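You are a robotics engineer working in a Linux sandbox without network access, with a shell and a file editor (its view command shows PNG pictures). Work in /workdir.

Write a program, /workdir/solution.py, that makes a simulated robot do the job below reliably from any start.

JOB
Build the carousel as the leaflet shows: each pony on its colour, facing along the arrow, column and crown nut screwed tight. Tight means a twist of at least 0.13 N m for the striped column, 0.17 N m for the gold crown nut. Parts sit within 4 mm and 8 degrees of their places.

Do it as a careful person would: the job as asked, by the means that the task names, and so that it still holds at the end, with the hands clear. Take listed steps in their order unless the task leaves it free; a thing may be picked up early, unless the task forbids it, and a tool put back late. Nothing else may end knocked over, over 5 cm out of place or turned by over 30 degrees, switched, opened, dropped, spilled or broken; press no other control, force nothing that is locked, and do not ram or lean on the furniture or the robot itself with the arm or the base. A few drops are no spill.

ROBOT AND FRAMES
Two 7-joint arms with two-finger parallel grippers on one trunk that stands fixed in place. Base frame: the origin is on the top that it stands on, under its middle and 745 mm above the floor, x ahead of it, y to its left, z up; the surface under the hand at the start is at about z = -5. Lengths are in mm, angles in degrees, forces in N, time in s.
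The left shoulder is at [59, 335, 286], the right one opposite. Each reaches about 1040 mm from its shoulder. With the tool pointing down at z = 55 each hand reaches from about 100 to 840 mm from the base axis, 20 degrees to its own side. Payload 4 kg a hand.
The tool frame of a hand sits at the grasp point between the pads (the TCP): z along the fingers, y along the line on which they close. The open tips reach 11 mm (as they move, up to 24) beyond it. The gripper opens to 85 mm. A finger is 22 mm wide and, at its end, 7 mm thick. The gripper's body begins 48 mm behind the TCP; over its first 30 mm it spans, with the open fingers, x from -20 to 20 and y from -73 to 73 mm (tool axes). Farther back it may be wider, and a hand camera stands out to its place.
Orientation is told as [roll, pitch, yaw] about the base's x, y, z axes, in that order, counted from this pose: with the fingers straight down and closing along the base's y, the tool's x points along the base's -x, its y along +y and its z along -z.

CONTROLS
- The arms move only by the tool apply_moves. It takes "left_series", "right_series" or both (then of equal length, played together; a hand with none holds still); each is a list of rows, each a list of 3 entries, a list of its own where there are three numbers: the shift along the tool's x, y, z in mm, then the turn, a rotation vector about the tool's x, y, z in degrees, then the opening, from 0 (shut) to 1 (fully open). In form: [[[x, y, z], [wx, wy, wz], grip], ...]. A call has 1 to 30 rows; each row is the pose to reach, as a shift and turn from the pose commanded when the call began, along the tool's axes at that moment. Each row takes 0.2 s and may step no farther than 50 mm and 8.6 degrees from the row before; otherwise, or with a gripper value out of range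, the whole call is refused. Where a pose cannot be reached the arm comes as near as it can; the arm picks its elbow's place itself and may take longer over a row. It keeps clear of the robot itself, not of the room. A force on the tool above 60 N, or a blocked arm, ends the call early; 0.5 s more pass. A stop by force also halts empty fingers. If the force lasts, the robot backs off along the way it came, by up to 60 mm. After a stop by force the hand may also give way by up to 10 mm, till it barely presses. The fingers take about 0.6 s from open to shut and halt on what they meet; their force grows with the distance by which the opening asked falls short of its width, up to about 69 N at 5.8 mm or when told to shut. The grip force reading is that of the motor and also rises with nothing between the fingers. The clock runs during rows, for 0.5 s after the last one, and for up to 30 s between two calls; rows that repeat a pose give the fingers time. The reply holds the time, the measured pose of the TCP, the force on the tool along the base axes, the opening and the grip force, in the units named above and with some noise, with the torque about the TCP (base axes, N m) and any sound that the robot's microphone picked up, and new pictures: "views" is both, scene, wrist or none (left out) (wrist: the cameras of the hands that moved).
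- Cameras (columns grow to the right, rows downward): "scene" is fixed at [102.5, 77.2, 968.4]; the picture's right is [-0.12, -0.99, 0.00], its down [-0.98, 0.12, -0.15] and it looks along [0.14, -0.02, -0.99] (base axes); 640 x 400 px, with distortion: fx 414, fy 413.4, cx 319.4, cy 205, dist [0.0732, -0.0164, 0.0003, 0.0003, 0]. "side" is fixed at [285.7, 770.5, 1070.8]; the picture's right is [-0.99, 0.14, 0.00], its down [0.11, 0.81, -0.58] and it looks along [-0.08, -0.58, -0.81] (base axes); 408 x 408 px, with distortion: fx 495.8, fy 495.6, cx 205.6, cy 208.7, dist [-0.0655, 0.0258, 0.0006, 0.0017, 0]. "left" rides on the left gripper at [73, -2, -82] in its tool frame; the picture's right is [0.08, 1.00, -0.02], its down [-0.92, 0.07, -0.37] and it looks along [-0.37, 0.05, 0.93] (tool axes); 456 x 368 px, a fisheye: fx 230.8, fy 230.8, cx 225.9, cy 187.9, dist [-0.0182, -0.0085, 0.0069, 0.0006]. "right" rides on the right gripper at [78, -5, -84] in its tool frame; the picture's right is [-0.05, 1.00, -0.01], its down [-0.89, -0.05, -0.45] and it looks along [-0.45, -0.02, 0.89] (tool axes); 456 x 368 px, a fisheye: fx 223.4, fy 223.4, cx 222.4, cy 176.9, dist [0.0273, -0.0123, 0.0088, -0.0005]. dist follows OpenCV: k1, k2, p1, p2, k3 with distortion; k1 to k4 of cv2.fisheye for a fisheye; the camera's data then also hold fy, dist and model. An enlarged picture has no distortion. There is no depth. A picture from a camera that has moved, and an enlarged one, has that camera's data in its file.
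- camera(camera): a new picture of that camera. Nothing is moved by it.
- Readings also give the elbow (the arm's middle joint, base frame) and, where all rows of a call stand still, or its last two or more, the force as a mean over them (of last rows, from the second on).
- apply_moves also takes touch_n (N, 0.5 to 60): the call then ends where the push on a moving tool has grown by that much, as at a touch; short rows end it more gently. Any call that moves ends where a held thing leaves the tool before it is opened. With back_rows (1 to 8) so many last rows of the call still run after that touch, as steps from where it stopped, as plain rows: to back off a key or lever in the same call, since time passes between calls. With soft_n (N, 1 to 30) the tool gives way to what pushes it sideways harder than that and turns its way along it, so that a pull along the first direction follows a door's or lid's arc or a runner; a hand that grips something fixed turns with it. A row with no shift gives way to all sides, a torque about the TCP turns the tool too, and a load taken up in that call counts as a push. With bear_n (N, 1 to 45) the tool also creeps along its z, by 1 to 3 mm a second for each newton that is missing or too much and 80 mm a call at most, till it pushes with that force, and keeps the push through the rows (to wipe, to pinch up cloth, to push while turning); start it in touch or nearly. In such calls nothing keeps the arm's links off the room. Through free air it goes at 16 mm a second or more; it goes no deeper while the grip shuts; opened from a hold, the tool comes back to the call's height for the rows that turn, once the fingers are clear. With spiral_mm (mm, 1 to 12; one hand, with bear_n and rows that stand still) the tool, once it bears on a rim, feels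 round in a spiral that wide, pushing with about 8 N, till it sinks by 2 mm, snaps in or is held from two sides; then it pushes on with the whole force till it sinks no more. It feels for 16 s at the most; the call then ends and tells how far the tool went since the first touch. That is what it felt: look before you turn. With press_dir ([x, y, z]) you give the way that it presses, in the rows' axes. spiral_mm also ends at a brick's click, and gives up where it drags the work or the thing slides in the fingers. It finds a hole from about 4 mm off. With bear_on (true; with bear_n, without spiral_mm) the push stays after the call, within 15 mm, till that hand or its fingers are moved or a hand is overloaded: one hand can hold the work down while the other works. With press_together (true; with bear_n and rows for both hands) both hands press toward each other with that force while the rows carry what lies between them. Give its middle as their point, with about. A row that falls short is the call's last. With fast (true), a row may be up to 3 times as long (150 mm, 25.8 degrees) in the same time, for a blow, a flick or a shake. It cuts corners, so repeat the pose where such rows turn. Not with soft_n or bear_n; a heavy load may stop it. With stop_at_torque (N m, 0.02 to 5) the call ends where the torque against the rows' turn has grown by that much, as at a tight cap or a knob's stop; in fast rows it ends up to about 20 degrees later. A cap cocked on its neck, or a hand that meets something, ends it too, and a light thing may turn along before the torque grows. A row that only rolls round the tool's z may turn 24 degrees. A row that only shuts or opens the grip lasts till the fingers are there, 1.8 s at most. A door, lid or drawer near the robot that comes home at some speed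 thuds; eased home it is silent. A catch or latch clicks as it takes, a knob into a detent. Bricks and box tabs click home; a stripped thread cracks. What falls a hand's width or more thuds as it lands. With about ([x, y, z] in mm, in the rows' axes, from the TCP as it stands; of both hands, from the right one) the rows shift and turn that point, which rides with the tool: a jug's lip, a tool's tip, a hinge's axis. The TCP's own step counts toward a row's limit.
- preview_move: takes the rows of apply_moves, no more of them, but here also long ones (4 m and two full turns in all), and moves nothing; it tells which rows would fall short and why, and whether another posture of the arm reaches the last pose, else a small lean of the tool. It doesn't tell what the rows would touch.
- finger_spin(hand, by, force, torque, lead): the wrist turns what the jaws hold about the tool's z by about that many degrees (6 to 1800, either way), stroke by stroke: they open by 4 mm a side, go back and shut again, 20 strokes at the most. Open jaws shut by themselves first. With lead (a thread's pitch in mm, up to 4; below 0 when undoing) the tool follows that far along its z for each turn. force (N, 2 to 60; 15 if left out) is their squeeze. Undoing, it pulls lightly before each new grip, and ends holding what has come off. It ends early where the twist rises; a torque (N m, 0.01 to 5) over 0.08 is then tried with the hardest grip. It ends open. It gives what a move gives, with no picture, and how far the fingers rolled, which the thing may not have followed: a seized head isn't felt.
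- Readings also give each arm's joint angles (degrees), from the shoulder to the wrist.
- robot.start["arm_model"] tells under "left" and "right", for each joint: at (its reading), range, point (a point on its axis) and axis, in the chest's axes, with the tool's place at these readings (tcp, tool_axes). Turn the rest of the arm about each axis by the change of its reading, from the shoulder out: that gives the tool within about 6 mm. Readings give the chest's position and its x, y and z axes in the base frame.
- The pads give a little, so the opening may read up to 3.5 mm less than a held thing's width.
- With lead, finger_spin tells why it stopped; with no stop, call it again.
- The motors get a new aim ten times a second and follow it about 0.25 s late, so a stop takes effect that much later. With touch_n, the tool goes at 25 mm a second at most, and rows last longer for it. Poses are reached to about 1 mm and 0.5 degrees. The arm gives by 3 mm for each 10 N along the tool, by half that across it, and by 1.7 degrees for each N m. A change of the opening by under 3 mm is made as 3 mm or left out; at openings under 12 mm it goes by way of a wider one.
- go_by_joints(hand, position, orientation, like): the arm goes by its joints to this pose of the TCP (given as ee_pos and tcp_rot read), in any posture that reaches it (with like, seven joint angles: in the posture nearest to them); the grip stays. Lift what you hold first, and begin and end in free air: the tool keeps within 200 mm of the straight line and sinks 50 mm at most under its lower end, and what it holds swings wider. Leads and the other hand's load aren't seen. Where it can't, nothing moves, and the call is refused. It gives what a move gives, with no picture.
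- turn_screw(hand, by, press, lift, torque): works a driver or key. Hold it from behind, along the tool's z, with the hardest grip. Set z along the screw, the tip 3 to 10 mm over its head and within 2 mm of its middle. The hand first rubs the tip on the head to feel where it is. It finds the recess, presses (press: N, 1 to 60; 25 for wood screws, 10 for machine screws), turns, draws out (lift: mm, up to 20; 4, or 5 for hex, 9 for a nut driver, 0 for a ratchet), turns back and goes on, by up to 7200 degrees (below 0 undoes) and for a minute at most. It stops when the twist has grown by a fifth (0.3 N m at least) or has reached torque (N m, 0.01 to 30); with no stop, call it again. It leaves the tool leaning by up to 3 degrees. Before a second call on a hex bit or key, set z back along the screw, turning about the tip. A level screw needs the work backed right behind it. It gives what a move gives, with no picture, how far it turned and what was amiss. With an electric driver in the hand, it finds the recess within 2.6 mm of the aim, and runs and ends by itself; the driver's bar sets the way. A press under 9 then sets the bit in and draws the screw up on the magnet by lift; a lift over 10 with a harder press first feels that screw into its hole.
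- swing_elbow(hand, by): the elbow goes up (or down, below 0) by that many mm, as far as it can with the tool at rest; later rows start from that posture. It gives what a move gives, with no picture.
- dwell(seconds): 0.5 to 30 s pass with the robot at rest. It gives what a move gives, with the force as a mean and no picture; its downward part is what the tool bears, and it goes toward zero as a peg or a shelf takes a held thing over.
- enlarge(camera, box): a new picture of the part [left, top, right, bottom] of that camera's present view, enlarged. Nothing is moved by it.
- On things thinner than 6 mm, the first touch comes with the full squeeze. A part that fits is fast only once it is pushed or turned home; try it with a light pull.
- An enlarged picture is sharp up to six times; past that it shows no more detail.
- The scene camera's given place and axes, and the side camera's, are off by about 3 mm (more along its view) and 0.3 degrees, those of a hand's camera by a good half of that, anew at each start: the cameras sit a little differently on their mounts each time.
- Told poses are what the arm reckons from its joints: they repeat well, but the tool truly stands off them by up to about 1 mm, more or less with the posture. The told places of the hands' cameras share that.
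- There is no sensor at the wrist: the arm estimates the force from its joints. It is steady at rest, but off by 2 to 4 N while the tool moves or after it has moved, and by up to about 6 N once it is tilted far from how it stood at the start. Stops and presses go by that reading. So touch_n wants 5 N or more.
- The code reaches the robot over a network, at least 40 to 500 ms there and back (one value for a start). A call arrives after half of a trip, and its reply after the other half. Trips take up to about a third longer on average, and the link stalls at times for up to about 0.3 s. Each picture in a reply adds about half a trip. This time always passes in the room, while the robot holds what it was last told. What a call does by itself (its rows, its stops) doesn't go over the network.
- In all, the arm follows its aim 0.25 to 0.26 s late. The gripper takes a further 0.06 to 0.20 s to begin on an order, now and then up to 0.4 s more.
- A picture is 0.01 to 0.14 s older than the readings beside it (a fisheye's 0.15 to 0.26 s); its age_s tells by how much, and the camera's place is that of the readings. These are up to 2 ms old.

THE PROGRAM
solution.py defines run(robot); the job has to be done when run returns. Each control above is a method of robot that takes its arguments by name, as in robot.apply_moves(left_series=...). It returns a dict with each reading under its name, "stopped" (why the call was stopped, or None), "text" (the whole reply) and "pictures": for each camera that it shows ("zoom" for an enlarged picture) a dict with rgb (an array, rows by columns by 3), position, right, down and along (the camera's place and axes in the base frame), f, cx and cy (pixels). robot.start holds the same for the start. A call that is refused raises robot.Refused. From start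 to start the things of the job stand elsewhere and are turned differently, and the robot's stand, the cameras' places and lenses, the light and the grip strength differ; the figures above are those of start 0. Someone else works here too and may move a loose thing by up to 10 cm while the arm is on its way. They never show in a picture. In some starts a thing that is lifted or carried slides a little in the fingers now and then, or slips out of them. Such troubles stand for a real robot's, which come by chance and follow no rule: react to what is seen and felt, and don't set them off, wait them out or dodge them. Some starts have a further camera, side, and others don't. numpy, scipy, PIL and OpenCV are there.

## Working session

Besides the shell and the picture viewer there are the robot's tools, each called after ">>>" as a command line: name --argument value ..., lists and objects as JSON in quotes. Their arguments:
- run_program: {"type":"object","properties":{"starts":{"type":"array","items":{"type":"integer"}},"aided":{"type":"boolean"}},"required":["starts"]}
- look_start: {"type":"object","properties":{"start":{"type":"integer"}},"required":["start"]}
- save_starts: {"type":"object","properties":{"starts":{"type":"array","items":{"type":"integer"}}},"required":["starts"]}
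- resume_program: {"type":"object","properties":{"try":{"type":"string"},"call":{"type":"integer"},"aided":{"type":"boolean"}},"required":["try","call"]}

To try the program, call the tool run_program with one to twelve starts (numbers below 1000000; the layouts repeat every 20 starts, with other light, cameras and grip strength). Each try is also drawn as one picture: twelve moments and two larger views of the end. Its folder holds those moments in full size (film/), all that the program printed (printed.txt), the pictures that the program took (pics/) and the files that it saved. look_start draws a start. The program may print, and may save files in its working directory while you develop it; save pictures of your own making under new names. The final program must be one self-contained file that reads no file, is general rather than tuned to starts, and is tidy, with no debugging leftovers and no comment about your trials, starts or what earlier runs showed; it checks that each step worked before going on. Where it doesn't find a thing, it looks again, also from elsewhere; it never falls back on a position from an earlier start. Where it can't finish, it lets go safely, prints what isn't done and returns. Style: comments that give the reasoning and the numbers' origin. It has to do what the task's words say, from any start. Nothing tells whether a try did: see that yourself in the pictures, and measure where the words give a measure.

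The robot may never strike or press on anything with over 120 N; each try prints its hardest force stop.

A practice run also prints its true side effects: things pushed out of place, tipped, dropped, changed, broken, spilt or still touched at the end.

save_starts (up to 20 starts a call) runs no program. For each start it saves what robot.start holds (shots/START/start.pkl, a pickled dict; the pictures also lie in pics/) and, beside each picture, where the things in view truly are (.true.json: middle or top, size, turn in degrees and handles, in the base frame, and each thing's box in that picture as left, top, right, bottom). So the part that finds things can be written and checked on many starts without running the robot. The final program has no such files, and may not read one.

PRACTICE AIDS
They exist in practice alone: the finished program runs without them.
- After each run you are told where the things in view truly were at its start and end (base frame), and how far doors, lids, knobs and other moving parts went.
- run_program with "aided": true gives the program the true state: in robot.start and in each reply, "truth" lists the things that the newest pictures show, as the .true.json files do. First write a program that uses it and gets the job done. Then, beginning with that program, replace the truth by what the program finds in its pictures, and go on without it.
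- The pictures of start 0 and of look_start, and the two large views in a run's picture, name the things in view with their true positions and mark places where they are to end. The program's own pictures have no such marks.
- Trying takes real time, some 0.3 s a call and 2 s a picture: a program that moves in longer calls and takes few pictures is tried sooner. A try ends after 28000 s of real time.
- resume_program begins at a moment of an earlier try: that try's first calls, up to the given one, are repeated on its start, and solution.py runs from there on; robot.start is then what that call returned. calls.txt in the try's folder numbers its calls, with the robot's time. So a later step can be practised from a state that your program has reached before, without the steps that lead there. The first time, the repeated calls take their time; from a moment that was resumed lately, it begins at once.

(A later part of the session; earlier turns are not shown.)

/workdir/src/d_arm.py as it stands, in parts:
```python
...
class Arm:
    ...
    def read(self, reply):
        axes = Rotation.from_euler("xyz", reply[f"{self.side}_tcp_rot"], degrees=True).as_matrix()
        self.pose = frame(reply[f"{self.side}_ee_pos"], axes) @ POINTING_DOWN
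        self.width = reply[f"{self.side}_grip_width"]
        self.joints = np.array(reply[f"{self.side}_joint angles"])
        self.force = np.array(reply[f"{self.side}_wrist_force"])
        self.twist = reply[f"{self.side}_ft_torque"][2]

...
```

```bash
cd /workdir && cat > tmp/tq.py <<'E'
import sys,re,glob,numpy as np
import matplotlib; matplotlib.use('Agg'); import matplotlib.pyplot as plt
E
python3 tmp/tq.py 2>&1 | tail -1; cat > dev/tq.py <<'E'
import sys,re,glob,numpy as np,cv2
# plots T against q7 for each screw; colour by stroke
P=[]
for d in sorted(glob.glob(f'/workdir/runs/{int(sys.argv[1]):03d}_start*'),key=lambda d:int(d.split('start')[-1])):
    s=d.split('start')[-1]
    if len(sys.argv)>2 and s not in sys.argv[2:]: continue
    rec=None
    for l in open(d+'/log.txt').read().splitlines():
        t=l[14:].strip()
        if t.startswith('advance'): name=t.split(None,1)[1]
        if t=='screw': rec=[]; k=0
        if rec is not None:
            if t=='release': k+=1
            m=re.match(r'bear_n (\S+) (-?\d+) \[.*?, .*?, (.*?)\] \[.*?, .*?, (.*?)\] q7 (\S+) T (\S+)',t)
            if m: rec.append([k]+[float(m[i]) for i in (2,5,6)])
            if t.startswith('screw ->') or t.startswith('withdraw'):
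                if len(rec)>8: P.append((s+name,np.array(rec)))
                rec=None
ims=[]
for n,R in P:
    im=np.full((170,400,3),255,np.uint8); f=lambda q,T:(int(200-q*1.15),int(125-T*200))
    for T in (-.2,0,.2,.4): cv2.line(im,f(170,T),f(-170,T),(200,200,200) if T else (90,90,90))
    K=int(R[-1,0])
    for k in range(max(0,K-6),K+1):
        p=np.array([f(q,T) for _,_,q,T in R[R[:,0]==k]]); c=[(0,0,255),(0,160,0),(255,0,0),(200,160,0),(150,150,150),(150,150,150),(150,150,150)][K-k]
        if len(p):
            cv2.polylines(im,[p],False,c,1,cv2.LINE_AA)
            for x in p: cv2.circle(im,tuple(map(int,x)),2,c,-1)
    cv2.putText(im,n,(3,15),0,.5,(0,0,0)); ims.append(im)
while len(ims)%3: ims.append(ims[0]*0+255)
cv2.imwrite('/workdir/tmp/m.png',np.vstack([np.hstack(ims[i:i+3]) for i in range(0,len(ims),3)]))
E
python3 dev/tq.py 16 3 5 7 11 12 13 15
```

```text
ModuleNotFoundError: No module named 'matplotlib'
```

View /workdir/tmp/m.png

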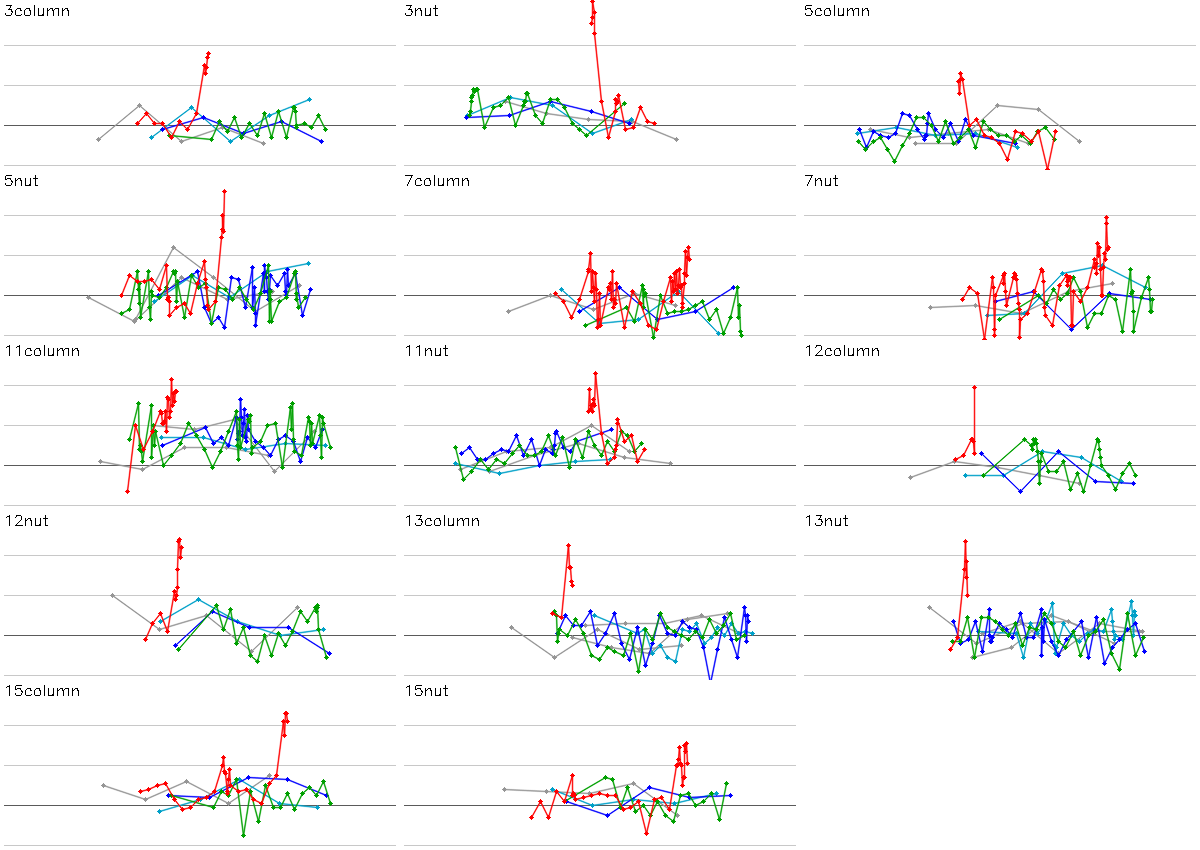

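```bash
cd /workdir && ls && wc -l src/*.py
```

```text
dev
pics
runs
shots
solution.py
src
start0
tmp
   79 src/a_geometry.py
  202 src/b_shapes.py
  230 src/c_vision.py
  175 src/d_arm.py
   81 src/e_kit.py
  277 src/f_bench.py
  260 src/g_handling.py
  155 src/h_job.py
 1459 total
```

```bash
cd /workdir && cat src/h_job.py
```

```text
# --------------------------------------------------------------------- job

def sits(off):
    """Whether a part at this pose from its seat is in it, by a margin to the 4 mm and 8 degrees allowed."""
    return np.linalg.norm(off[:2, 3]) < 3 and -THREAD - 4 < off[2, 3] < 3 and lean(off) < 7


def askew(name, off):
    return wrap(heading(off), KINDS[name].period) if KINDS[name].period else 0


class Job(Handler):
    def __init__(self, robot):
        super().__init__(robot)
        self.tight = set()

    def screw(self, plan, thread):
        """Screws the load down the rest of its thread, stroke by stroke, till it holds more than the twist asked.

        The platform stands loose and turns along at 0.08 N m, and at 0.02 more for each newton that presses it down.
        But the press uses up the pads' friction, so the part is tried with several presses.
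        """
        arm, name = plan.arm, plan.arm.load.name
        top, free, turned, stalls = arm.pose[2, 3], [0, arm.twist], 0, 0

        def twist_after(degrees, press):
            nonlocal turned
            turned += degrees
            rows = math.ceil(degrees / 24)
            self.insist(arm.play([arm.pose @ turn(Z, degrees * (k + 1) / rows) for k in range(rows)], bear_n=press))
            return arm.twist - np.median(free)

        def creep():
            return top - min(thread, PITCH * turned / 360) - arm.pose[2, 3]

        while turned < 360 * (thread / PITCH + 2):
            start = turned
            while turned == start or turned - start < -STROKE - 30 and creep() < 3:
                if PITCH * turned / 360 < thread - 2.7:    # the stop is still far
                    twist_after(43, 6)
                elif twist_after(8, 10) > 0.1:
                    for press in (10, 6, 14, 8, 20, 5):
                        held = np.mean([twist_after(1, press) for _ in range(4)])
                        stalls = stalls + 1 if held > 0.09 else 0
                        if held > TIGHT[name] + 0.07 or stalls == 15:    # a reading is off by 0.07, a mean by half that
                            return self.tight.add(name)
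                        if not stalls:
                            break
                if not stalls:
                    free.append(arm.twist)
            self.release(arm, plan.grip)
            lifted = shift(z=creep()) @ arm.pose
            self.insist(arm.play([lifted @ turn(Z, (start - turned) * k / 12) for k in range(13)]))
            self.close_on(arm, plan.grip, self.thing(name, arm.pose @ inverse(plan.hold)))
        raise Setback(f"the {name} does not come tight")

    def misfit(self, thing):
        """A part's pose from its final seat, as the views that measured it show both."""
        seat = SEATS[thing.name]
        if seat.base in self.built and apart(thing.pose, self.goal(seat))[0] < 40:
            base, match = fit(self.thing(seat.base), self.views, [3, 3, 1, 0, 0, 5], self.others(seat.base))
            if match > LIKELY:
                self.note(base)
        return inverse(self.goal(seat)) @ thing.pose

    def choose(self, thing, off):
        """The plan for a part's next move: a turn in its seat, into its seat, upright, or else to where there is room."""
        name, seat = thing.name, SEATS[thing.name]
        if sits(off):
            seat = dataclasses.replace(seat.turned(heading(off)), sweep=seat.sweep or -askew(name, off))
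            return self.plan(thing, self.takes(thing), [seat])
        if stands(thing):
            takes, yaws = self.takes(thing, not seat.sweep), np.arange(0, 360, KINDS[name].period or 15)
        else:    # only the pennant goes straight from lying to its seat, where it is turned afterwards
            takes, yaws = self.takes(thing), range(0, 360 * (name == "pennant"), 15)
        return (self.plan(thing, takes, [seat.turned(yaw) for yaw in yaws]) or self.plan(thing, takes, self.rests(thing))
                or self.plan(thing, self.takes(thing, True), self.rests(thing) if stands(thing) else self.lay_bys(thing)))

    def move(self, thing, off):
        plan = self.choose(thing, off)
        if plan is None:
            self.wary = False
            raise Setback(f"no hand gets at the {thing.name}")
        try:
            self.grasp(plan, thing)
            origin = plan.arm.pose @ plan.arm.load.pose
            try:
                if not sits(off):
                    self.put(plan)
            except Setback:
                self.mishaps.append((plan.arm, plan.arm.pose))
                self.put_aside(plan, origin)
                raise
            if plan.seat.sweep == STROKE:
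                self.screw(plan, max(0, THREAD + off[2, 3] * sits(off)))
            elif sits(off):
                self.insist(plan.arm.slide(plan.arm.pose @ turn(Z, -plan.seat.sweep)))
        except Setback:
            self.mishaps.append((plan.arm, thing.pose @ plan.hold))
            raise
        finally:
            self.withdraw(plan)

    def set_upright(self, name):
        """Stands a lying part up. Tells whether it was seen to stand already."""
        thing = self.locate(name)
        if not stands(thing):
            self.move(thing, self.misfit(thing))
        return stands(thing)

    def advance(self, name):
        """Brings a part one move nearer to its place. Tells whether it was seen to be there already."""
        thing = self.locate(name)
        off = self.misfit(thing)
        if not sits(off) or abs(askew(name, off)) > 7 or name in TIGHT.keys() - self.tight:
            self.move(thing, off)
            return False
        # A part that looks alike in several turns passes on the heading of what bears it.
        self.poses[name] = self.goal(SEATS[name]) @ upright(off[:3, 3] * Z, askew(name, off))
        self.built.append(name)
        return True

    def persist(self, step, name, attempts):
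        """Repeats a step till it reports success. After a setback the platform may have moved too."""
        troubled = False
        for _ in range(attempts):
            try:
                if troubled:
                    troubled = False
                    self.locate("canopy" if "canopy" in self.built else "platform")
                if step(name):
                    return True
            except Setback as trouble:
                print(trouble)
                troubled = True
        return False

    def build(self):
        self.survey()
        nut_stands = False
        for name in SEATS:
            if name in ("column", "canopy") and not nut_stands:    # before it rolls away, or the canopy overhangs it
                nut_stands = self.persist(self.set_upright, "nut", 5)
            if not self.persist(self.advance, name, 10):
                raise Setback(f"the {name} could not be fitted")


def run(robot):
    job = Job(robot)
    try:
        job.build()
    except Setback as trouble:
        print(f"{trouble}; not done:", ", ".join(name for name in SEATS if name not in job.built))
```

```bash
cd /workdir && cat src/g_handling.py
```

```text
# ---------------------------------------------------------------- handling

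HOVER = 38.0    # from this far above its grip the hand's camera sees a part past the fingers
# Offsets at which a part is tried, a little closer together than twice the 0.6 mm of play in the narrowest fit.
PECKS = [(0, 0, 0)] + [point for ring in (1, 2, 3) for point in lathe([(1.1 * ring, 0)], np.arange(0, 360, 60 / ring))]


@dataclasses.dataclass
class Plan:
    arm: Arm
    grip: Grip
    hold: np.ndarray    # the tool in the part's frame
    seat: Seat


def stands(thing):
    return lean(thing.pose) < 30


def upper_side(thing):
    """The azimuth, about its own axis, that a lying part turns up."""
    return math.degrees(math.atan2(thing.pose[2, 1], thing.pose[2, 0]))


def entry(grip, seat):
    """How far the hand brings a part in. Where the pads lie along its foot, it slides the rest of the way."""
    return min(seat.depth, 6) if grip.over and grip.height < 30 else seat.depth


class Handler(Bench):
    """Takes parts up and puts them down."""

    def goal(self, seat):
        return self.thing(seat.base).bear(seat.pose)

    # Choosing how.

    def holds(self, thing, rough):
        """The grips that suit a part as it stands or lies, each with the tool's pose in the part's frame."""
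        kind = KINDS[thing.name]
        if stands(thing):
            holds = [(kind.top_grip, kind.top_grip.tool_pose(self.size, azimuth, tilt))
                     for tilt in kind.top_grip.tilts if rough or not tilt for azimuth in range(0, 360, 45 if tilt else 15)]
        else:
            holds, skyward = [], thing.pose[2, :3]
            for grip in kind.side_grips + (kind.rough_grips if rough else ()):
                point = shift(z=grip.height * self.size[2])
                holds += [(grip, point @ turn(skyward, swivel) @ inverse(point)
                           @ grip.tool_pose(self.size, upper_side(thing), tilt, spin))
                          for swivel, tilt, spin in itertools.product(grip.swivels, grip.tilts, (0, 180))]
        return [(grip, hold) for grip, hold in holds    # the fingers must meet nothing else of the part
                if thing.clearance([self.arms[0].hand(thing.pose @ hold, grip.width + max(3, grip.gape - 8))], 1) > 0.2]

    def awkwardness(self, arm, grip, pose, name, limit=30):
        """What speaks against a tool pose and the way down to it: strained joints and little room (inf: no way)."""
        poses = [shift(z=rise) @ pose for rise in (1, 20, 45, 80)]
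        cost = max(arm.chain.posture(pose)[1] for pose in poses[::3]) + (180 - lean(pose)) / 15
        opening, others = round(grip.width + grip.gape), self.others(name)
        for shape, least, ample in ((gripper_shape(opening, 4), 3, 15), (gripper_shape(opening, 0, 4), 0.5, 3)):
            gap = ample
            for pose in poses:
                if gap > least and cost < limit:
                    gap = Thing("hand", shape, pose).clearance(others, gap)
            cost += 2 * (ample / gap - 1) if gap > least else math.inf
        return cost + self.distrust(arm, poses[0]) if cost < limit else math.inf

    def takes(self, thing, rough=False):
        """The ways to take a part, the least awkward first."""
        return sorted(((self.awkwardness(arm, grip, thing.pose @ hold, thing.name) + 3 * (arm in self.parked), arm, grip, hold)
                       for grip, hold in self.holds(thing, rough) for arm in self.arms), key=lambda take: take[0])

    def plan(self, thing, takes, seats):
        """The least awkward way to bring a part to one of the seats, or None."""
        best, least, known = None, 55, {}
        for (first, arm, grip, hold), seat in itertools.product(takes, seats):
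            if first > least:
                break
            goal = self.goal(seat)
            cost = first + seat.toll + sum(np.divide(apart(thing.pose, goal), (100, 120)))
            eye = (goal @ hold @ arm.mount)[:3, 3]
            mouth = place(goal, lathe([(12, seat.depth + 2)], range(0, 360, 45)))
            cost += 30 * max(0, 0.8 - unit(eye - mouth.mean(0))[2])    # an error in height misleads a slanting look
            if cost < least and seat.base == "platform" and "column" in self.built:
                cost += 5 * self.thing("column").hides(eye, mouth).mean()
            worst = 0
            for angle in np.linspace(0, seat.sweep, 1 + math.ceil(abs(seat.sweep) / 30)):
                if cost + worst < least:
                    pose = shift(z=seat.depth - entry(grip, seat)) @ goal @ turn(Z, angle) @ hold
                    key = (arm, grip.width, *pose.round(1).flat)
                    if key not in known:
                        known[key] = self.awkwardness(arm, grip, pose, thing.name, least - first)
                    worst = max(worst, known[key])
            if cost + worst < least:
                best, least = Plan(arm, grip, hold, seat), cost + worst
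        return best

    def free_spots(self, thing, attitude=np.eye(4)):
        """Seats on the board's roomiest spots, for a part in this attitude."""
        low = thing.at(attitude).to_base(thing.shape.corners)[:, 2].min() / self.size[2]
        seats = [Seat("board", shift(x, y, -low) @ attitude) for x in range(-120, 301, 30) for y in range(-90, 91, 30)
                 if math.hypot(x - 150, y + 85) > thing.shape.radius + 20]
        others = self.others(thing.name, "board")

        def drawback(seat):    # a hand that points down gets no nearer to its shoulder than 250 mm
            goal = self.goal(seat)
            cramp = sum(max(0, 290 - np.linalg.norm(goal[:2, 3] - arm.chain.shoulder[:2])) for arm in self.arms)
            return cramp + apart(thing.pose, goal)[0] / 20 - thing.at(goal).clearance(others, 70)

        chosen = []
        for seat in sorted(seats, key=drawback):
            if (len(chosen) < 6 and all(apart(seat.pose, other.pose)[0] > 50 for other in chosen)
                    and thing.at(self.goal(seat)).clearance(others, 8) >= 8):
                chosen.append(seat)
        return [seat.turned(yaw) for seat in chosen for yaw in range(0, 360, 30)]

    def rests(self, thing):
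        """Seats where a part can wait, standing if it can."""
        if thing.name.endswith("pony"):
            seats = [Seat("board", stand @ turn(Z, yaw), 13.5) for stand in PONY_STANDS for yaw in (0, 180)]
            return [seat for seat in seats if thing.at(self.goal(seat)).clearance(self.others(thing.name, "board"), 5) >= 5]
        if thing.name == "pennant":
            return [Seat("board", upright((-220, 90, 0), yaw), 13.5) for yaw in range(0, 360, 30)]
        seats = self.free_spots(thing)
        if thing.name == "nut" and not stands(thing):    # it is squat, and rights itself from a lean of up to 40 degrees
            attitude = turn(np.cross(thing.pose[:3, 2], Z), lean(thing.pose) - 22) @ frame(axes=thing.pose[:3, :3])
            seats += [dataclasses.replace(seat, toll=4) for seat in self.free_spots(thing, attitude)]
        return seats

    def lay_bys(self, thing):
        """Seats where a part can lie such that a hand can set it upright from there."""
        seats = self.free_spots(thing, frame(axes=thing.pose[:3, :3]))
        grip = KINDS[thing.name].side_grips[0]
        hold = grip.tool_pose(self.size, upper_side(thing), lean(thing.pose) - 35)
        for seat in seats:
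            seat.toll = min(self.awkwardness(arm, grip, self.goal(seat) @ hold, thing.name) for arm in self.arms)
        return seats

    # Doing it.

    def sight(self, arm, thing, spread):
        """A part as the hand's camera sees it from where the hand is."""
        views, others = [arm.look(thing.surround(20))], self.others(thing.name)
        seen, match = best_fit([thing, align(thing, views, grid(2.2, 6, 6, 0), others)], views, spread, others, reach=4)
        if match < LIKELY:
            raise Setback(f"the {thing.name} is not where it was")
        self.note(seen)
        return seen

    def close_on(self, arm, grip, thing):
        arm.set_fingers(max(0, grip.width * self.size[0] - 7))    # 5.8 mm short of a width gives the full force
        if not arm.grips() or arm.width > grip.width * self.size[0] + grip.gape / 2:
            raise Setback(f"the fingers missed the {thing.name}")
        # The pads bring the part to their middle and its axis parallel to them.
        pose = inverse(arm.pose) @ thing.pose
        point = place(pose, grip.height * self.size * Z)
        righting = turn(np.cross(Y, pose[:3, 2]), math.degrees(pose[1, 2]) * (abs(pose[1, 2]) < 0.3))
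        arm.load = thing.at(frame(point * (1, 0, 1)) @ righting @ frame(-point) @ pose)
        del self.poses[thing.name]

    def grasp(self, plan, thing):
        arm, grip = plan.arm, plan.grip
        way = thing.pose[:3, 2] if stands(thing) else Z
        above = (thing.shape.high[2] - grip.height) * stands(thing)
        arm.set_fingers(grip.width + grip.gape)
        self.travel(arm, frame(max(HOVER, above + grip.bite + 15) * way) @ thing.pose @ plan.hold)
        thing = self.sight(arm, thing, [3, 3, 0.3, 1, 1, 3])
        pose = thing.pose @ plan.hold
        for height in (above + grip.bite + 15, 3):
            self.insist(arm.slide(frame(height * way) @ pose, 5, touch_n=TOUCH))
        if grip.over:    # a thin part is only held safely with the tips next to the floor
            if arm.slide(shift(z=-2) @ pose, 0.7, touch_n=TOUCH):
                arm.play([shift(z=0.3 * arm.force[2] + 0.5) @ arm.pose])
        else:
            self.insist(arm.slide(pose))
        self.close_on(arm, grip, thing)

    def aim(self, plan, height, aside=0.0):
        """Brings the load that high over its seat's mouth, and measures both in one picture."""
        arm, seat = plan.arm, plan.seat
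        rise = shift(z=seat.depth * self.size[2] + height)
        self.travel(arm, rise @ self.goal(seat) @ inverse(arm.load.pose) @ shift(x=-aside))
        load, mouth = arm.load.at(arm.pose @ arm.load.pose), place(self.goal(seat), seat.depth * Z)
        views = [arm.look(np.vstack([mouth + block((-45, 45), (-45, 45), (-50 * bool(aside), 0))]
                                    + ([] if aside else [load.surround(10)])))]
        if not aside:
            about = frame(load.to_base(plan.grip.height * Z), arm.pose[:3, :3])
            slid = align(load, views, grid(2, 5, 0, 5) @ arm.pose[:3, :3].T)
            load, match = best_fit([load, slid], views, [1, 0.3, 1, 1, 6, 6], (), about, 5)
            if match > LIKELY:
                arm.load = load.at(inverse(arm.pose) @ load.pose)
        if seat.depth and (aside or load.name != "canopy"):
            base, others = self.thing(seat.base), self.others(seat.base, "board") + [load]
            base, match = best_fit([base, align(base, views, grid(2.5, 6, 6, 0), others)], views, FLAT, others, frame(mouth), 5)
            if match > 0.3:
                self.note(base)
            elif len(base.outline(views[0], 1, others)[0]) > 80:    # else too little of it shows, and touch must tell
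                raise Setback(f"the {seat.base} is not where it was")

    def put(self, plan):
        """Carries the load to its seat and lets it down till it is borne."""
        arm, seat, name = plan.arm, plan.seat, plan.arm.load.name
        self.insist(arm.slide(shift(z=25) @ arm.pose, 6))
        if name == "canopy":    # it hides all that is under it
            self.aim(plan, 20, 105)
        for _ in range(3):
            before = self.goal(seat) @ inverse(arm.load.pose)
            self.aim(plan, 18)
            if max(apart(before, self.goal(seat) @ inverse(arm.load.pose))) < 3:
                break
        self.lower(plan)

    def lower(self, plan):
        """Pecks for the seat's mouth in rings round the aim, and afresh at a step inside it."""
        arm, seat, name = plan.arm, plan.seat, plan.arm.load.name
        home, level = self.goal(seat) @ inverse(arm.load.pose), seat.depth * self.size[2]
        way = entry(plan.grip, seat)
        offsets = list(PECKS)
        while offsets:
            aim = frame(offsets.pop(0)) @ home
            if not (arm.settle(shift(z=level + 3) @ aim) or arm.slide(shift(z=-14) @ aim, 1, touch_n=TOUCH)):
                raise Setback(f"nothing bears the {name}")
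            height = arm.pose[2, 3] - home[2, 3]
            if height < (seat.depth - way + min(way / 2, 4) if way else 10):
                return
            if height < level - 5:
                home, level, offsets = aim, height, list(PECKS)
            elif height > level + 8:
                break
            arm.slide(shift(z=5) @ arm.pose)
        raise Setback(f"the {name} does not go down")

    def put_aside(self, plan, origin):
        """Gets rid of the load without dropping it: at a rest, where it came from, or else on what is under it."""
        arm, board = plan.arm, self.thing("board")
        back = Seat("board", frame(board.to_own(origin[:3, 3]), board.pose[:3, :3].T @ origin[:3, :3]), toll=10)
        for _ in range(3):
            thing = arm.load.at(arm.pose @ arm.load.pose)
            rest = self.plan(thing, [(0, arm, plan.grip, inverse(arm.load.pose))], self.rests(thing) + [back])
            if rest and arm.grips():
                try:
                    return self.put(rest)
                except Setback:
                    self.mishaps.append((arm, arm.pose))
        if arm.grips():
            arm.slide(shift(z=-arm.pose[2, 3]) @ arm.pose, 5, touch_n=TOUCH)

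    def release(self, arm, grip):
        self.poses[arm.load.name], arm.load = arm.pose @ arm.load.pose, None
        arm.relax()
        arm.set_fingers(grip.width + grip.gape)

    def withdraw(self, plan):
        """Empties the hand, whatever has happened, and draws it back."""
        arm = plan.arm
        if arm.load:
            self.release(arm, plan.grip)
        arm.set_fingers(plan.grip.width + plan.grip.gape)
        arm.slide(arm.pose @ shift(z=-60), 15)
```

```bash
cd /workdir && cat src/f_bench.py
```

```text
# --------------------------------------------------------------- workplace

LIKELY, SURE = 0.42, 0.62    # shares of an outline: the true part reaches 0.6 to 0.9, look-alikes mostly under 0.45
FLAT = [6, 6, 0.3, 0, 0, 5]  # a fit's freedom for a thing that can only have slid on its floor


class Bench:
    """Where things are, and the looking and travelling that goes with knowing it."""

    def __init__(self, robot):
        self.robot = robot
        self.arms = [Arm(robot, side) for side in ("left", "right")]
        self.parked = set()
        self.size = np.ones(3)
        self.poses = {}    # of the things that are not in a hand
        self.known = set()    # things whose place a close look has confirmed
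        self.views = []    # in which the last thing was measured
        self.built = ["platform"]
        self.trunk = Thing("trunk", trunk_shape(), np.eye(4))
        self.wary = True    # keeps the hands away from the table's ends
        self.mishaps = []    # arms and tool poses with which something went wrong

    def thing(self, name, pose=None):
        return Thing(name, KINDS[name].shape, self.poses.get(name) if pose is None else pose, self.size)

    def others(self, *names):
        """All that can be in the way of a hand or a look, but for the named things."""
        if "board" not in self.poses:    # till then, all below the hands' starting height
            return [self.trunk, Thing("unknown", Shape([("wood", block((100, 900), (-700, 700), (0, 215)))]), np.eye(4))]
        things = [self.thing(name) for name in self.poses if name not in names]
        if "board" not in names:
            things.append(Thing("board", surroundings_shape(self.wary), self.poses["board"], self.size))
        # The floor is known to 1.5 mm, and a fingertip may touch it.
        return [self.trunk] + [t.at(shift(z=-1.5) @ t.pose) if t.name == "board" else t for t in things]

    # Travelling.

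    def room(self, arm, pose, enough):
        """The clearance of a hand and its load at a pose."""
        bodies = [arm.hand(pose)] + ([arm.load.at(pose @ arm.load.pose)] if arm.load else [])
        return min(body.clearance(self.others(), enough) for body in bodies)

    def distrust(self, arm, pose):
        """A cost that makes the next attempt differ from those that failed."""
        return 5 * min(3, sum(other is arm and np.linalg.norm((pose - bad)[:2, 3]) < 30 and apart(pose, bad)[1] < 20
                              for other, bad in self.mishaps))

    def route(self, arm, goal):
        """The lowest clear way to a pose: a rise, a swing by the joints to a pose above the goal, and its angles."""
        start = arm.pose[2, 3]
        heights = sorted([start, *np.arange(min(start, goal[2, 3]), 480, 30)])
        for berth, height in itertools.product((15, 5, 0.5), heights):
            rise, last = max(0, height - start), shift(z=max(0, height - goal[2, 3])) @ goal
            joints, strain = arm.chain.posture(last)
            if strain < math.inf:
                change = joints - arm.joints
                shares = np.linspace(0, 1, 3 + int(np.abs(change).max() / 12 + apart(arm.pose, last)[0] / 40))
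                if all(self.room(arm, shift(z=rise * (1 - share)) @ arm.chain.forward(arm.joints + share * change), berth)
                       >= berth for share in shares[berth < 1:]):
                    return rise, last, joints
        raise Setback(f"no clear way for the {arm.side} hand")

    def travel(self, arm, goal):
        self.park(*[other for other in self.arms if other is not arm])
        self.parked.discard(arm)
        try:
            self.transit(arm, goal)
        except Setback:
            self.mishaps.append((arm, goal))
            raise

    def transit(self, arm, goal):
        far, angle = apart(arm.pose, goal)
        if far > 160 or angle > 25 or any(self.room(arm, between(arm.pose, goal, share), 5) < 5
                                          for share in np.linspace(0.1, 0.9, 6) if far + angle > 12):
            for _ in range(4):    # the swing is only known exactly from where it starts
                rise, last, joints = self.route(arm, goal)
                if rise < 2:
                    break
                self.insist(arm.slide(shift(z=rise) @ arm.pose))
            self.insist(arm.swing(last, joints))
        if max(apart(arm.pose, goal)) > 2:
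            near = self.room(arm, goal, 40) < 40    # something may have been moved there meanwhile
            self.insist(arm.slide(goal, **({"touch_n": 1.5 * TOUCH} if near else {})))

    @staticmethod
    def insist(stopped):
        if stopped:
            raise Setback(stopped)

    def park(self, *arms):
        """Takes arms out to their sides, clear of each other and of the scene camera's view."""
        for arm in arms:
            if arm not in self.parked:
                side = np.sign(arm.chain.shoulder[1])
                self.transit(arm, upright((200, 572 * side, 380), 150 * side) @ POINTING_DOWN)
                self.parked.add(arm)

    # Finding things roughly.

    def scene_view(self, points):
        lens = self.robot.start["pictures"]["scene"]
        picture = enlarge(self.robot, "scene", lens, camera_pose(lens), points)
        return [View(picture)] if picture else []

    def vantage(self, target, height, offsets, marks=(), name=None):
        """An arm, and poses that bring its camera that high over the target, and aside by each of the offsets."""
        options = []
        for arm, yaw, rise, slant in itertools.product(self.arms, range(0, 360, 45), (0, 50, 100), (0.05, 0.35, 0.65, 1)):
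            hand = turn(Z, yaw) @ POINTING_DOWN
            poses = [frame(target + (height + rise) * Z) @ hand @ frame((slant * height, offset, 0) - arm.mount[:3, 3])
                     for offset in offsets]
            cost = (max(arm.chain.posture(pose)[1] + self.distrust(arm, pose) for pose in poses)
                    + rise / 15 + apart(arm.pose, hand)[1] / 90
                    + 6 * abs(slant - 0.35) + 4 * (arm in self.parked) - np.sign(arm.chain.shoulder[1]) * target[1] / 60)
            if cost < math.inf:
                options.append((cost, arm, poses))
        best = (math.inf,)
        for cost, arm, poses in sorted(options, key=lambda option: option[0]):
            if cost < best[0] and all(arm.hand(pose, OPEN).clearance(self.others(), 25) >= 25 for pose in poses):
                for pose in poses if len(marks) else ():
                    hidden = [other.hides((pose @ arm.mount)[:3, 3], marks) for other in self.others(name, "board")]
                    cost += 15 * np.any(hidden, axis=0).mean()
                best = min(best, (cost, arm, poses), key=lambda option: option[0])
        if best[0] == math.inf:
            raise Setback("no hand can look there")
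        return best[1], sorted(best[2], key=lambda pose: apart(best[1].pose, pose)[0])

    def sweep(self, near):
        """Batches of views of the whole workplace: the scene camera's, then the hands', from near this point outwards."""
        board = self.poses.get("board", upright((300, 0, 0), -90))
        self.park(*self.arms)
        yield [view for x, y in itertools.product((-260, 0, 260), (-190, 40))
               for view in self.scene_view(place(board, block((x - 185, x + 185), (y - 165, y + 165), [20])))]
        stations = place(board, block((-300, -150, 0, 150, 300), (-220, -70, 80), [0]))
        for station in sorted(stations, key=lambda point: np.linalg.norm(point - near)):
            try:
                arm, (pose,) = self.vantage(station, 340, [0])
                self.travel(arm, pose)
                arm.set_fingers(OPEN)
                yield [arm.look(station + block((-125, 125), (-125, 125), [40]))]
            except Setback:
                continue

    def resting_poses(self, name, tilts):
        kind, poses = KINDS[name], []
        floor = self.poses["board"][2, 3] if "board" in self.poses else 0
        for tilt in tilts:
            low = self.thing(name, turn(X, tilt)).to_base(kind.shape.corners)[:, 2].min()
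            yaws = np.arange(0, 360 if tilt else max(kind.period, 1), np.clip(480 / kind.shape.radius, 3, 15))
            poses += [upright((0, 0, floor - low), yaw) @ turn(X, tilt) for yaw in yaws]
        return poses

    def spot(self, name, views, wrong=()):
        """The best match for a part in these views, and how good it is. Places found wrong before are left out."""
        kind, spots = KINDS[name], []
        others = self.others(*(self.built if name in self.built else [name])) if "board" in self.poses else []
        board = self.poses.get("board", upright((300, 0, 0), -90))
        for view in views:
            pixels, strengths = colour_spots(view, kind.colour, kind.patch)
            points = view.on_plane(pixels, board[2, 3] + 16)
            x, y, _ = place(inverse(board), points).T
            strengths *= (np.abs(x) < 460) & (y > -380) & (y < 200)
            for other in others:    # there the colour is more likely the other thing's own
                strengths[other.hides(view.eye, points)] *= 0.2
            spots += [(strength, pixel, view) for strength, pixel in zip(strengths, pixels) if strength > 0]
        best = (None, 0.0)
        for _, pixel, view in sorted(spots, key=lambda entry: -entry[0])[:4 + len(views)]:
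            found = match_at(self.thing(name), view, pixel, kind.colour, self.resting_poses(name, (0, *kind.tilts)),
                             others, (0, 0) if others else (0.04, 0))
            if found[1] > best[1] and all(np.linalg.norm(found[0].middle - point) > 20 for point in wrong):
                best = found
            if best[1] > 0.72:
                break
        return best

    def survey(self):
        """Finds the platform, the board under it and all parts, to a few millimetres."""
        matches = dict.fromkeys(PARTS, 0.0)
        for views in self.sweep(np.array([300, 250, 0])):
            if "board" not in self.poses and not self.spot_board(views):
                continue
            for name in PARTS:
                if matches[name] < SURE:
                    thing, match = self.spot(name, views)
                    if match > max(matches[name], LIKELY):
                        self.poses[name], matches[name] = thing.pose, match
            if min(matches.values()) > 0.5:
                break
        if "platform" not in self.poses:
            raise Setback("the platform is not to be seen")
        # The close look shows how far the distant camera is off, for the other things too.
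        rough = self.poses["platform"][:3, 3]
        error = self.locate("platform").pose[:3, 3] - rough
        error[:2] *= np.linalg.norm(error[:2]) < 10
        for name in self.poses.keys() - {"platform"}:
            self.poses[name] = frame(error) @ self.poses[name]
        self.poses["board"][2, 3] = self.poses["platform"][2, 3] - DECK * self.size[2]

    def spot_board(self, views):
        platform, match = self.spot("platform", views)
        if match < LIKELY:
            return False
        self.size = platform.size
        # The platform is set out on the board, its teal arrow to the right.
        guesses = [self.thing("board", platform.pose @ upright((0, 20, -DECK), yaw)) for yaw in (0, -5, 5)]
        board, _ = best_fit([align(guess, views, grid(12, 9, 9, 0)) for guess in guesses], views, [10, 10, 0.5, 0, 0, 3],
                            reach=20, size_spread=(0.01, 0))
        self.poses["board"] = upright(board.pose[:3, 3], heading(board.pose))
        return True

    # Measuring them.

    def note(self, thing):
        """Records where a thing was seen; what is built moves as one and stays level."""
        if thing.name in self.built:
            old, new = (upright(pose[:3, 3], heading(pose)) for pose in (self.poses[thing.name], thing.pose))
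            for name in self.built:
                pose = new @ inverse(old) @ self.poses[name]
                self.poses[name] = upright(pose[:3, 3], heading(pose))
        else:
            self.poses[thing.name] = thing.pose

    def measure(self, guess):
        """Measures a part in two close views, 120 mm apart. Tells whether it is there."""
        name, others = guess.name, self.others(guess.name)
        corners = guess.to_base(guess.shape.corners)
        arm, poses = self.vantage(guess.middle, 165 + np.ptp(corners[:, 2]) / 2, (-60, 60), corners[::5], name)
        views = []
        for pose in poses:
            self.travel(arm, pose)
            arm.set_fingers(OPEN)
            if arm.mount_match < 0.65:
                arm.calibrate()
            views.append(arm.look(guess.surround(25)))
        # The kit's width is taken from its widest part, its height from its tallest.
        size_spread = (0.02 * (name == "platform" and len(self.built) == 1), 0.05 * (name == "column"))
        thing = align(guess, views, grid(1.4 * guess.shape.slack, 5, 5, 4), others)
        thing, match = self.refine(thing, views, others, size_spread)
        for view in views:
            if match < SURE and (other := self.spot(name, [view])[0]):    # it may lie otherwise
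                ray = unit(other.middle - view.eye)
                other = align(other, views, np.outer(np.arange(-70, 30, 1.5), ray), others)
                thing, match = max((thing, match), self.refine(other, views, others, size_spread), key=lambda e: e[1])
        if match < (LIKELY if name in self.known and np.linalg.norm(thing.middle - guess.middle) < 6 else SURE - 0.07):
            return False
        self.known.add(name)
        self.size, self.views = thing.size, views
        self.note(thing)
        board, match = fit(self.thing("board"), views, [2, 2, 0, 0, 0, 0.2], self.others("board"), frame(thing.middle), 8)
        if match > 0.3 and name != "platform":
            self.note(board)
        return True

    def refine(self, thing, views, others, size_spread):
        for reach in (8, 3):
            thing, match = fit(thing, views, [5, 5, 5, 8, 8, 8], others, reach=reach, size_spread=size_spread)
        return thing, match

    def locate(self, name):
        """Measures a part where it was last seen, or else searches for it."""
        last = self.poses.get(name)
        if last is not None and self.measure(self.thing(name)):
            return self.thing(name)
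        self.known.discard(name)
        near, wrong = (self.poses["platform"] if last is None else last)[:3, 3], []
        nearby = [[arm.look(near + block((-130, 130), (-130, 130), [0]))] for arm in self.arms if arm not in self.parked]
        for views in itertools.chain(nearby, self.sweep(near)):
            guess, match = self.spot(name, views, wrong)
            if match > LIKELY:
                self.note(guess)
                if self.measure(guess):
                    return self.thing(name)
                wrong.append(guess.middle)
        raise Setback(f"the {name} is not to be found")
```

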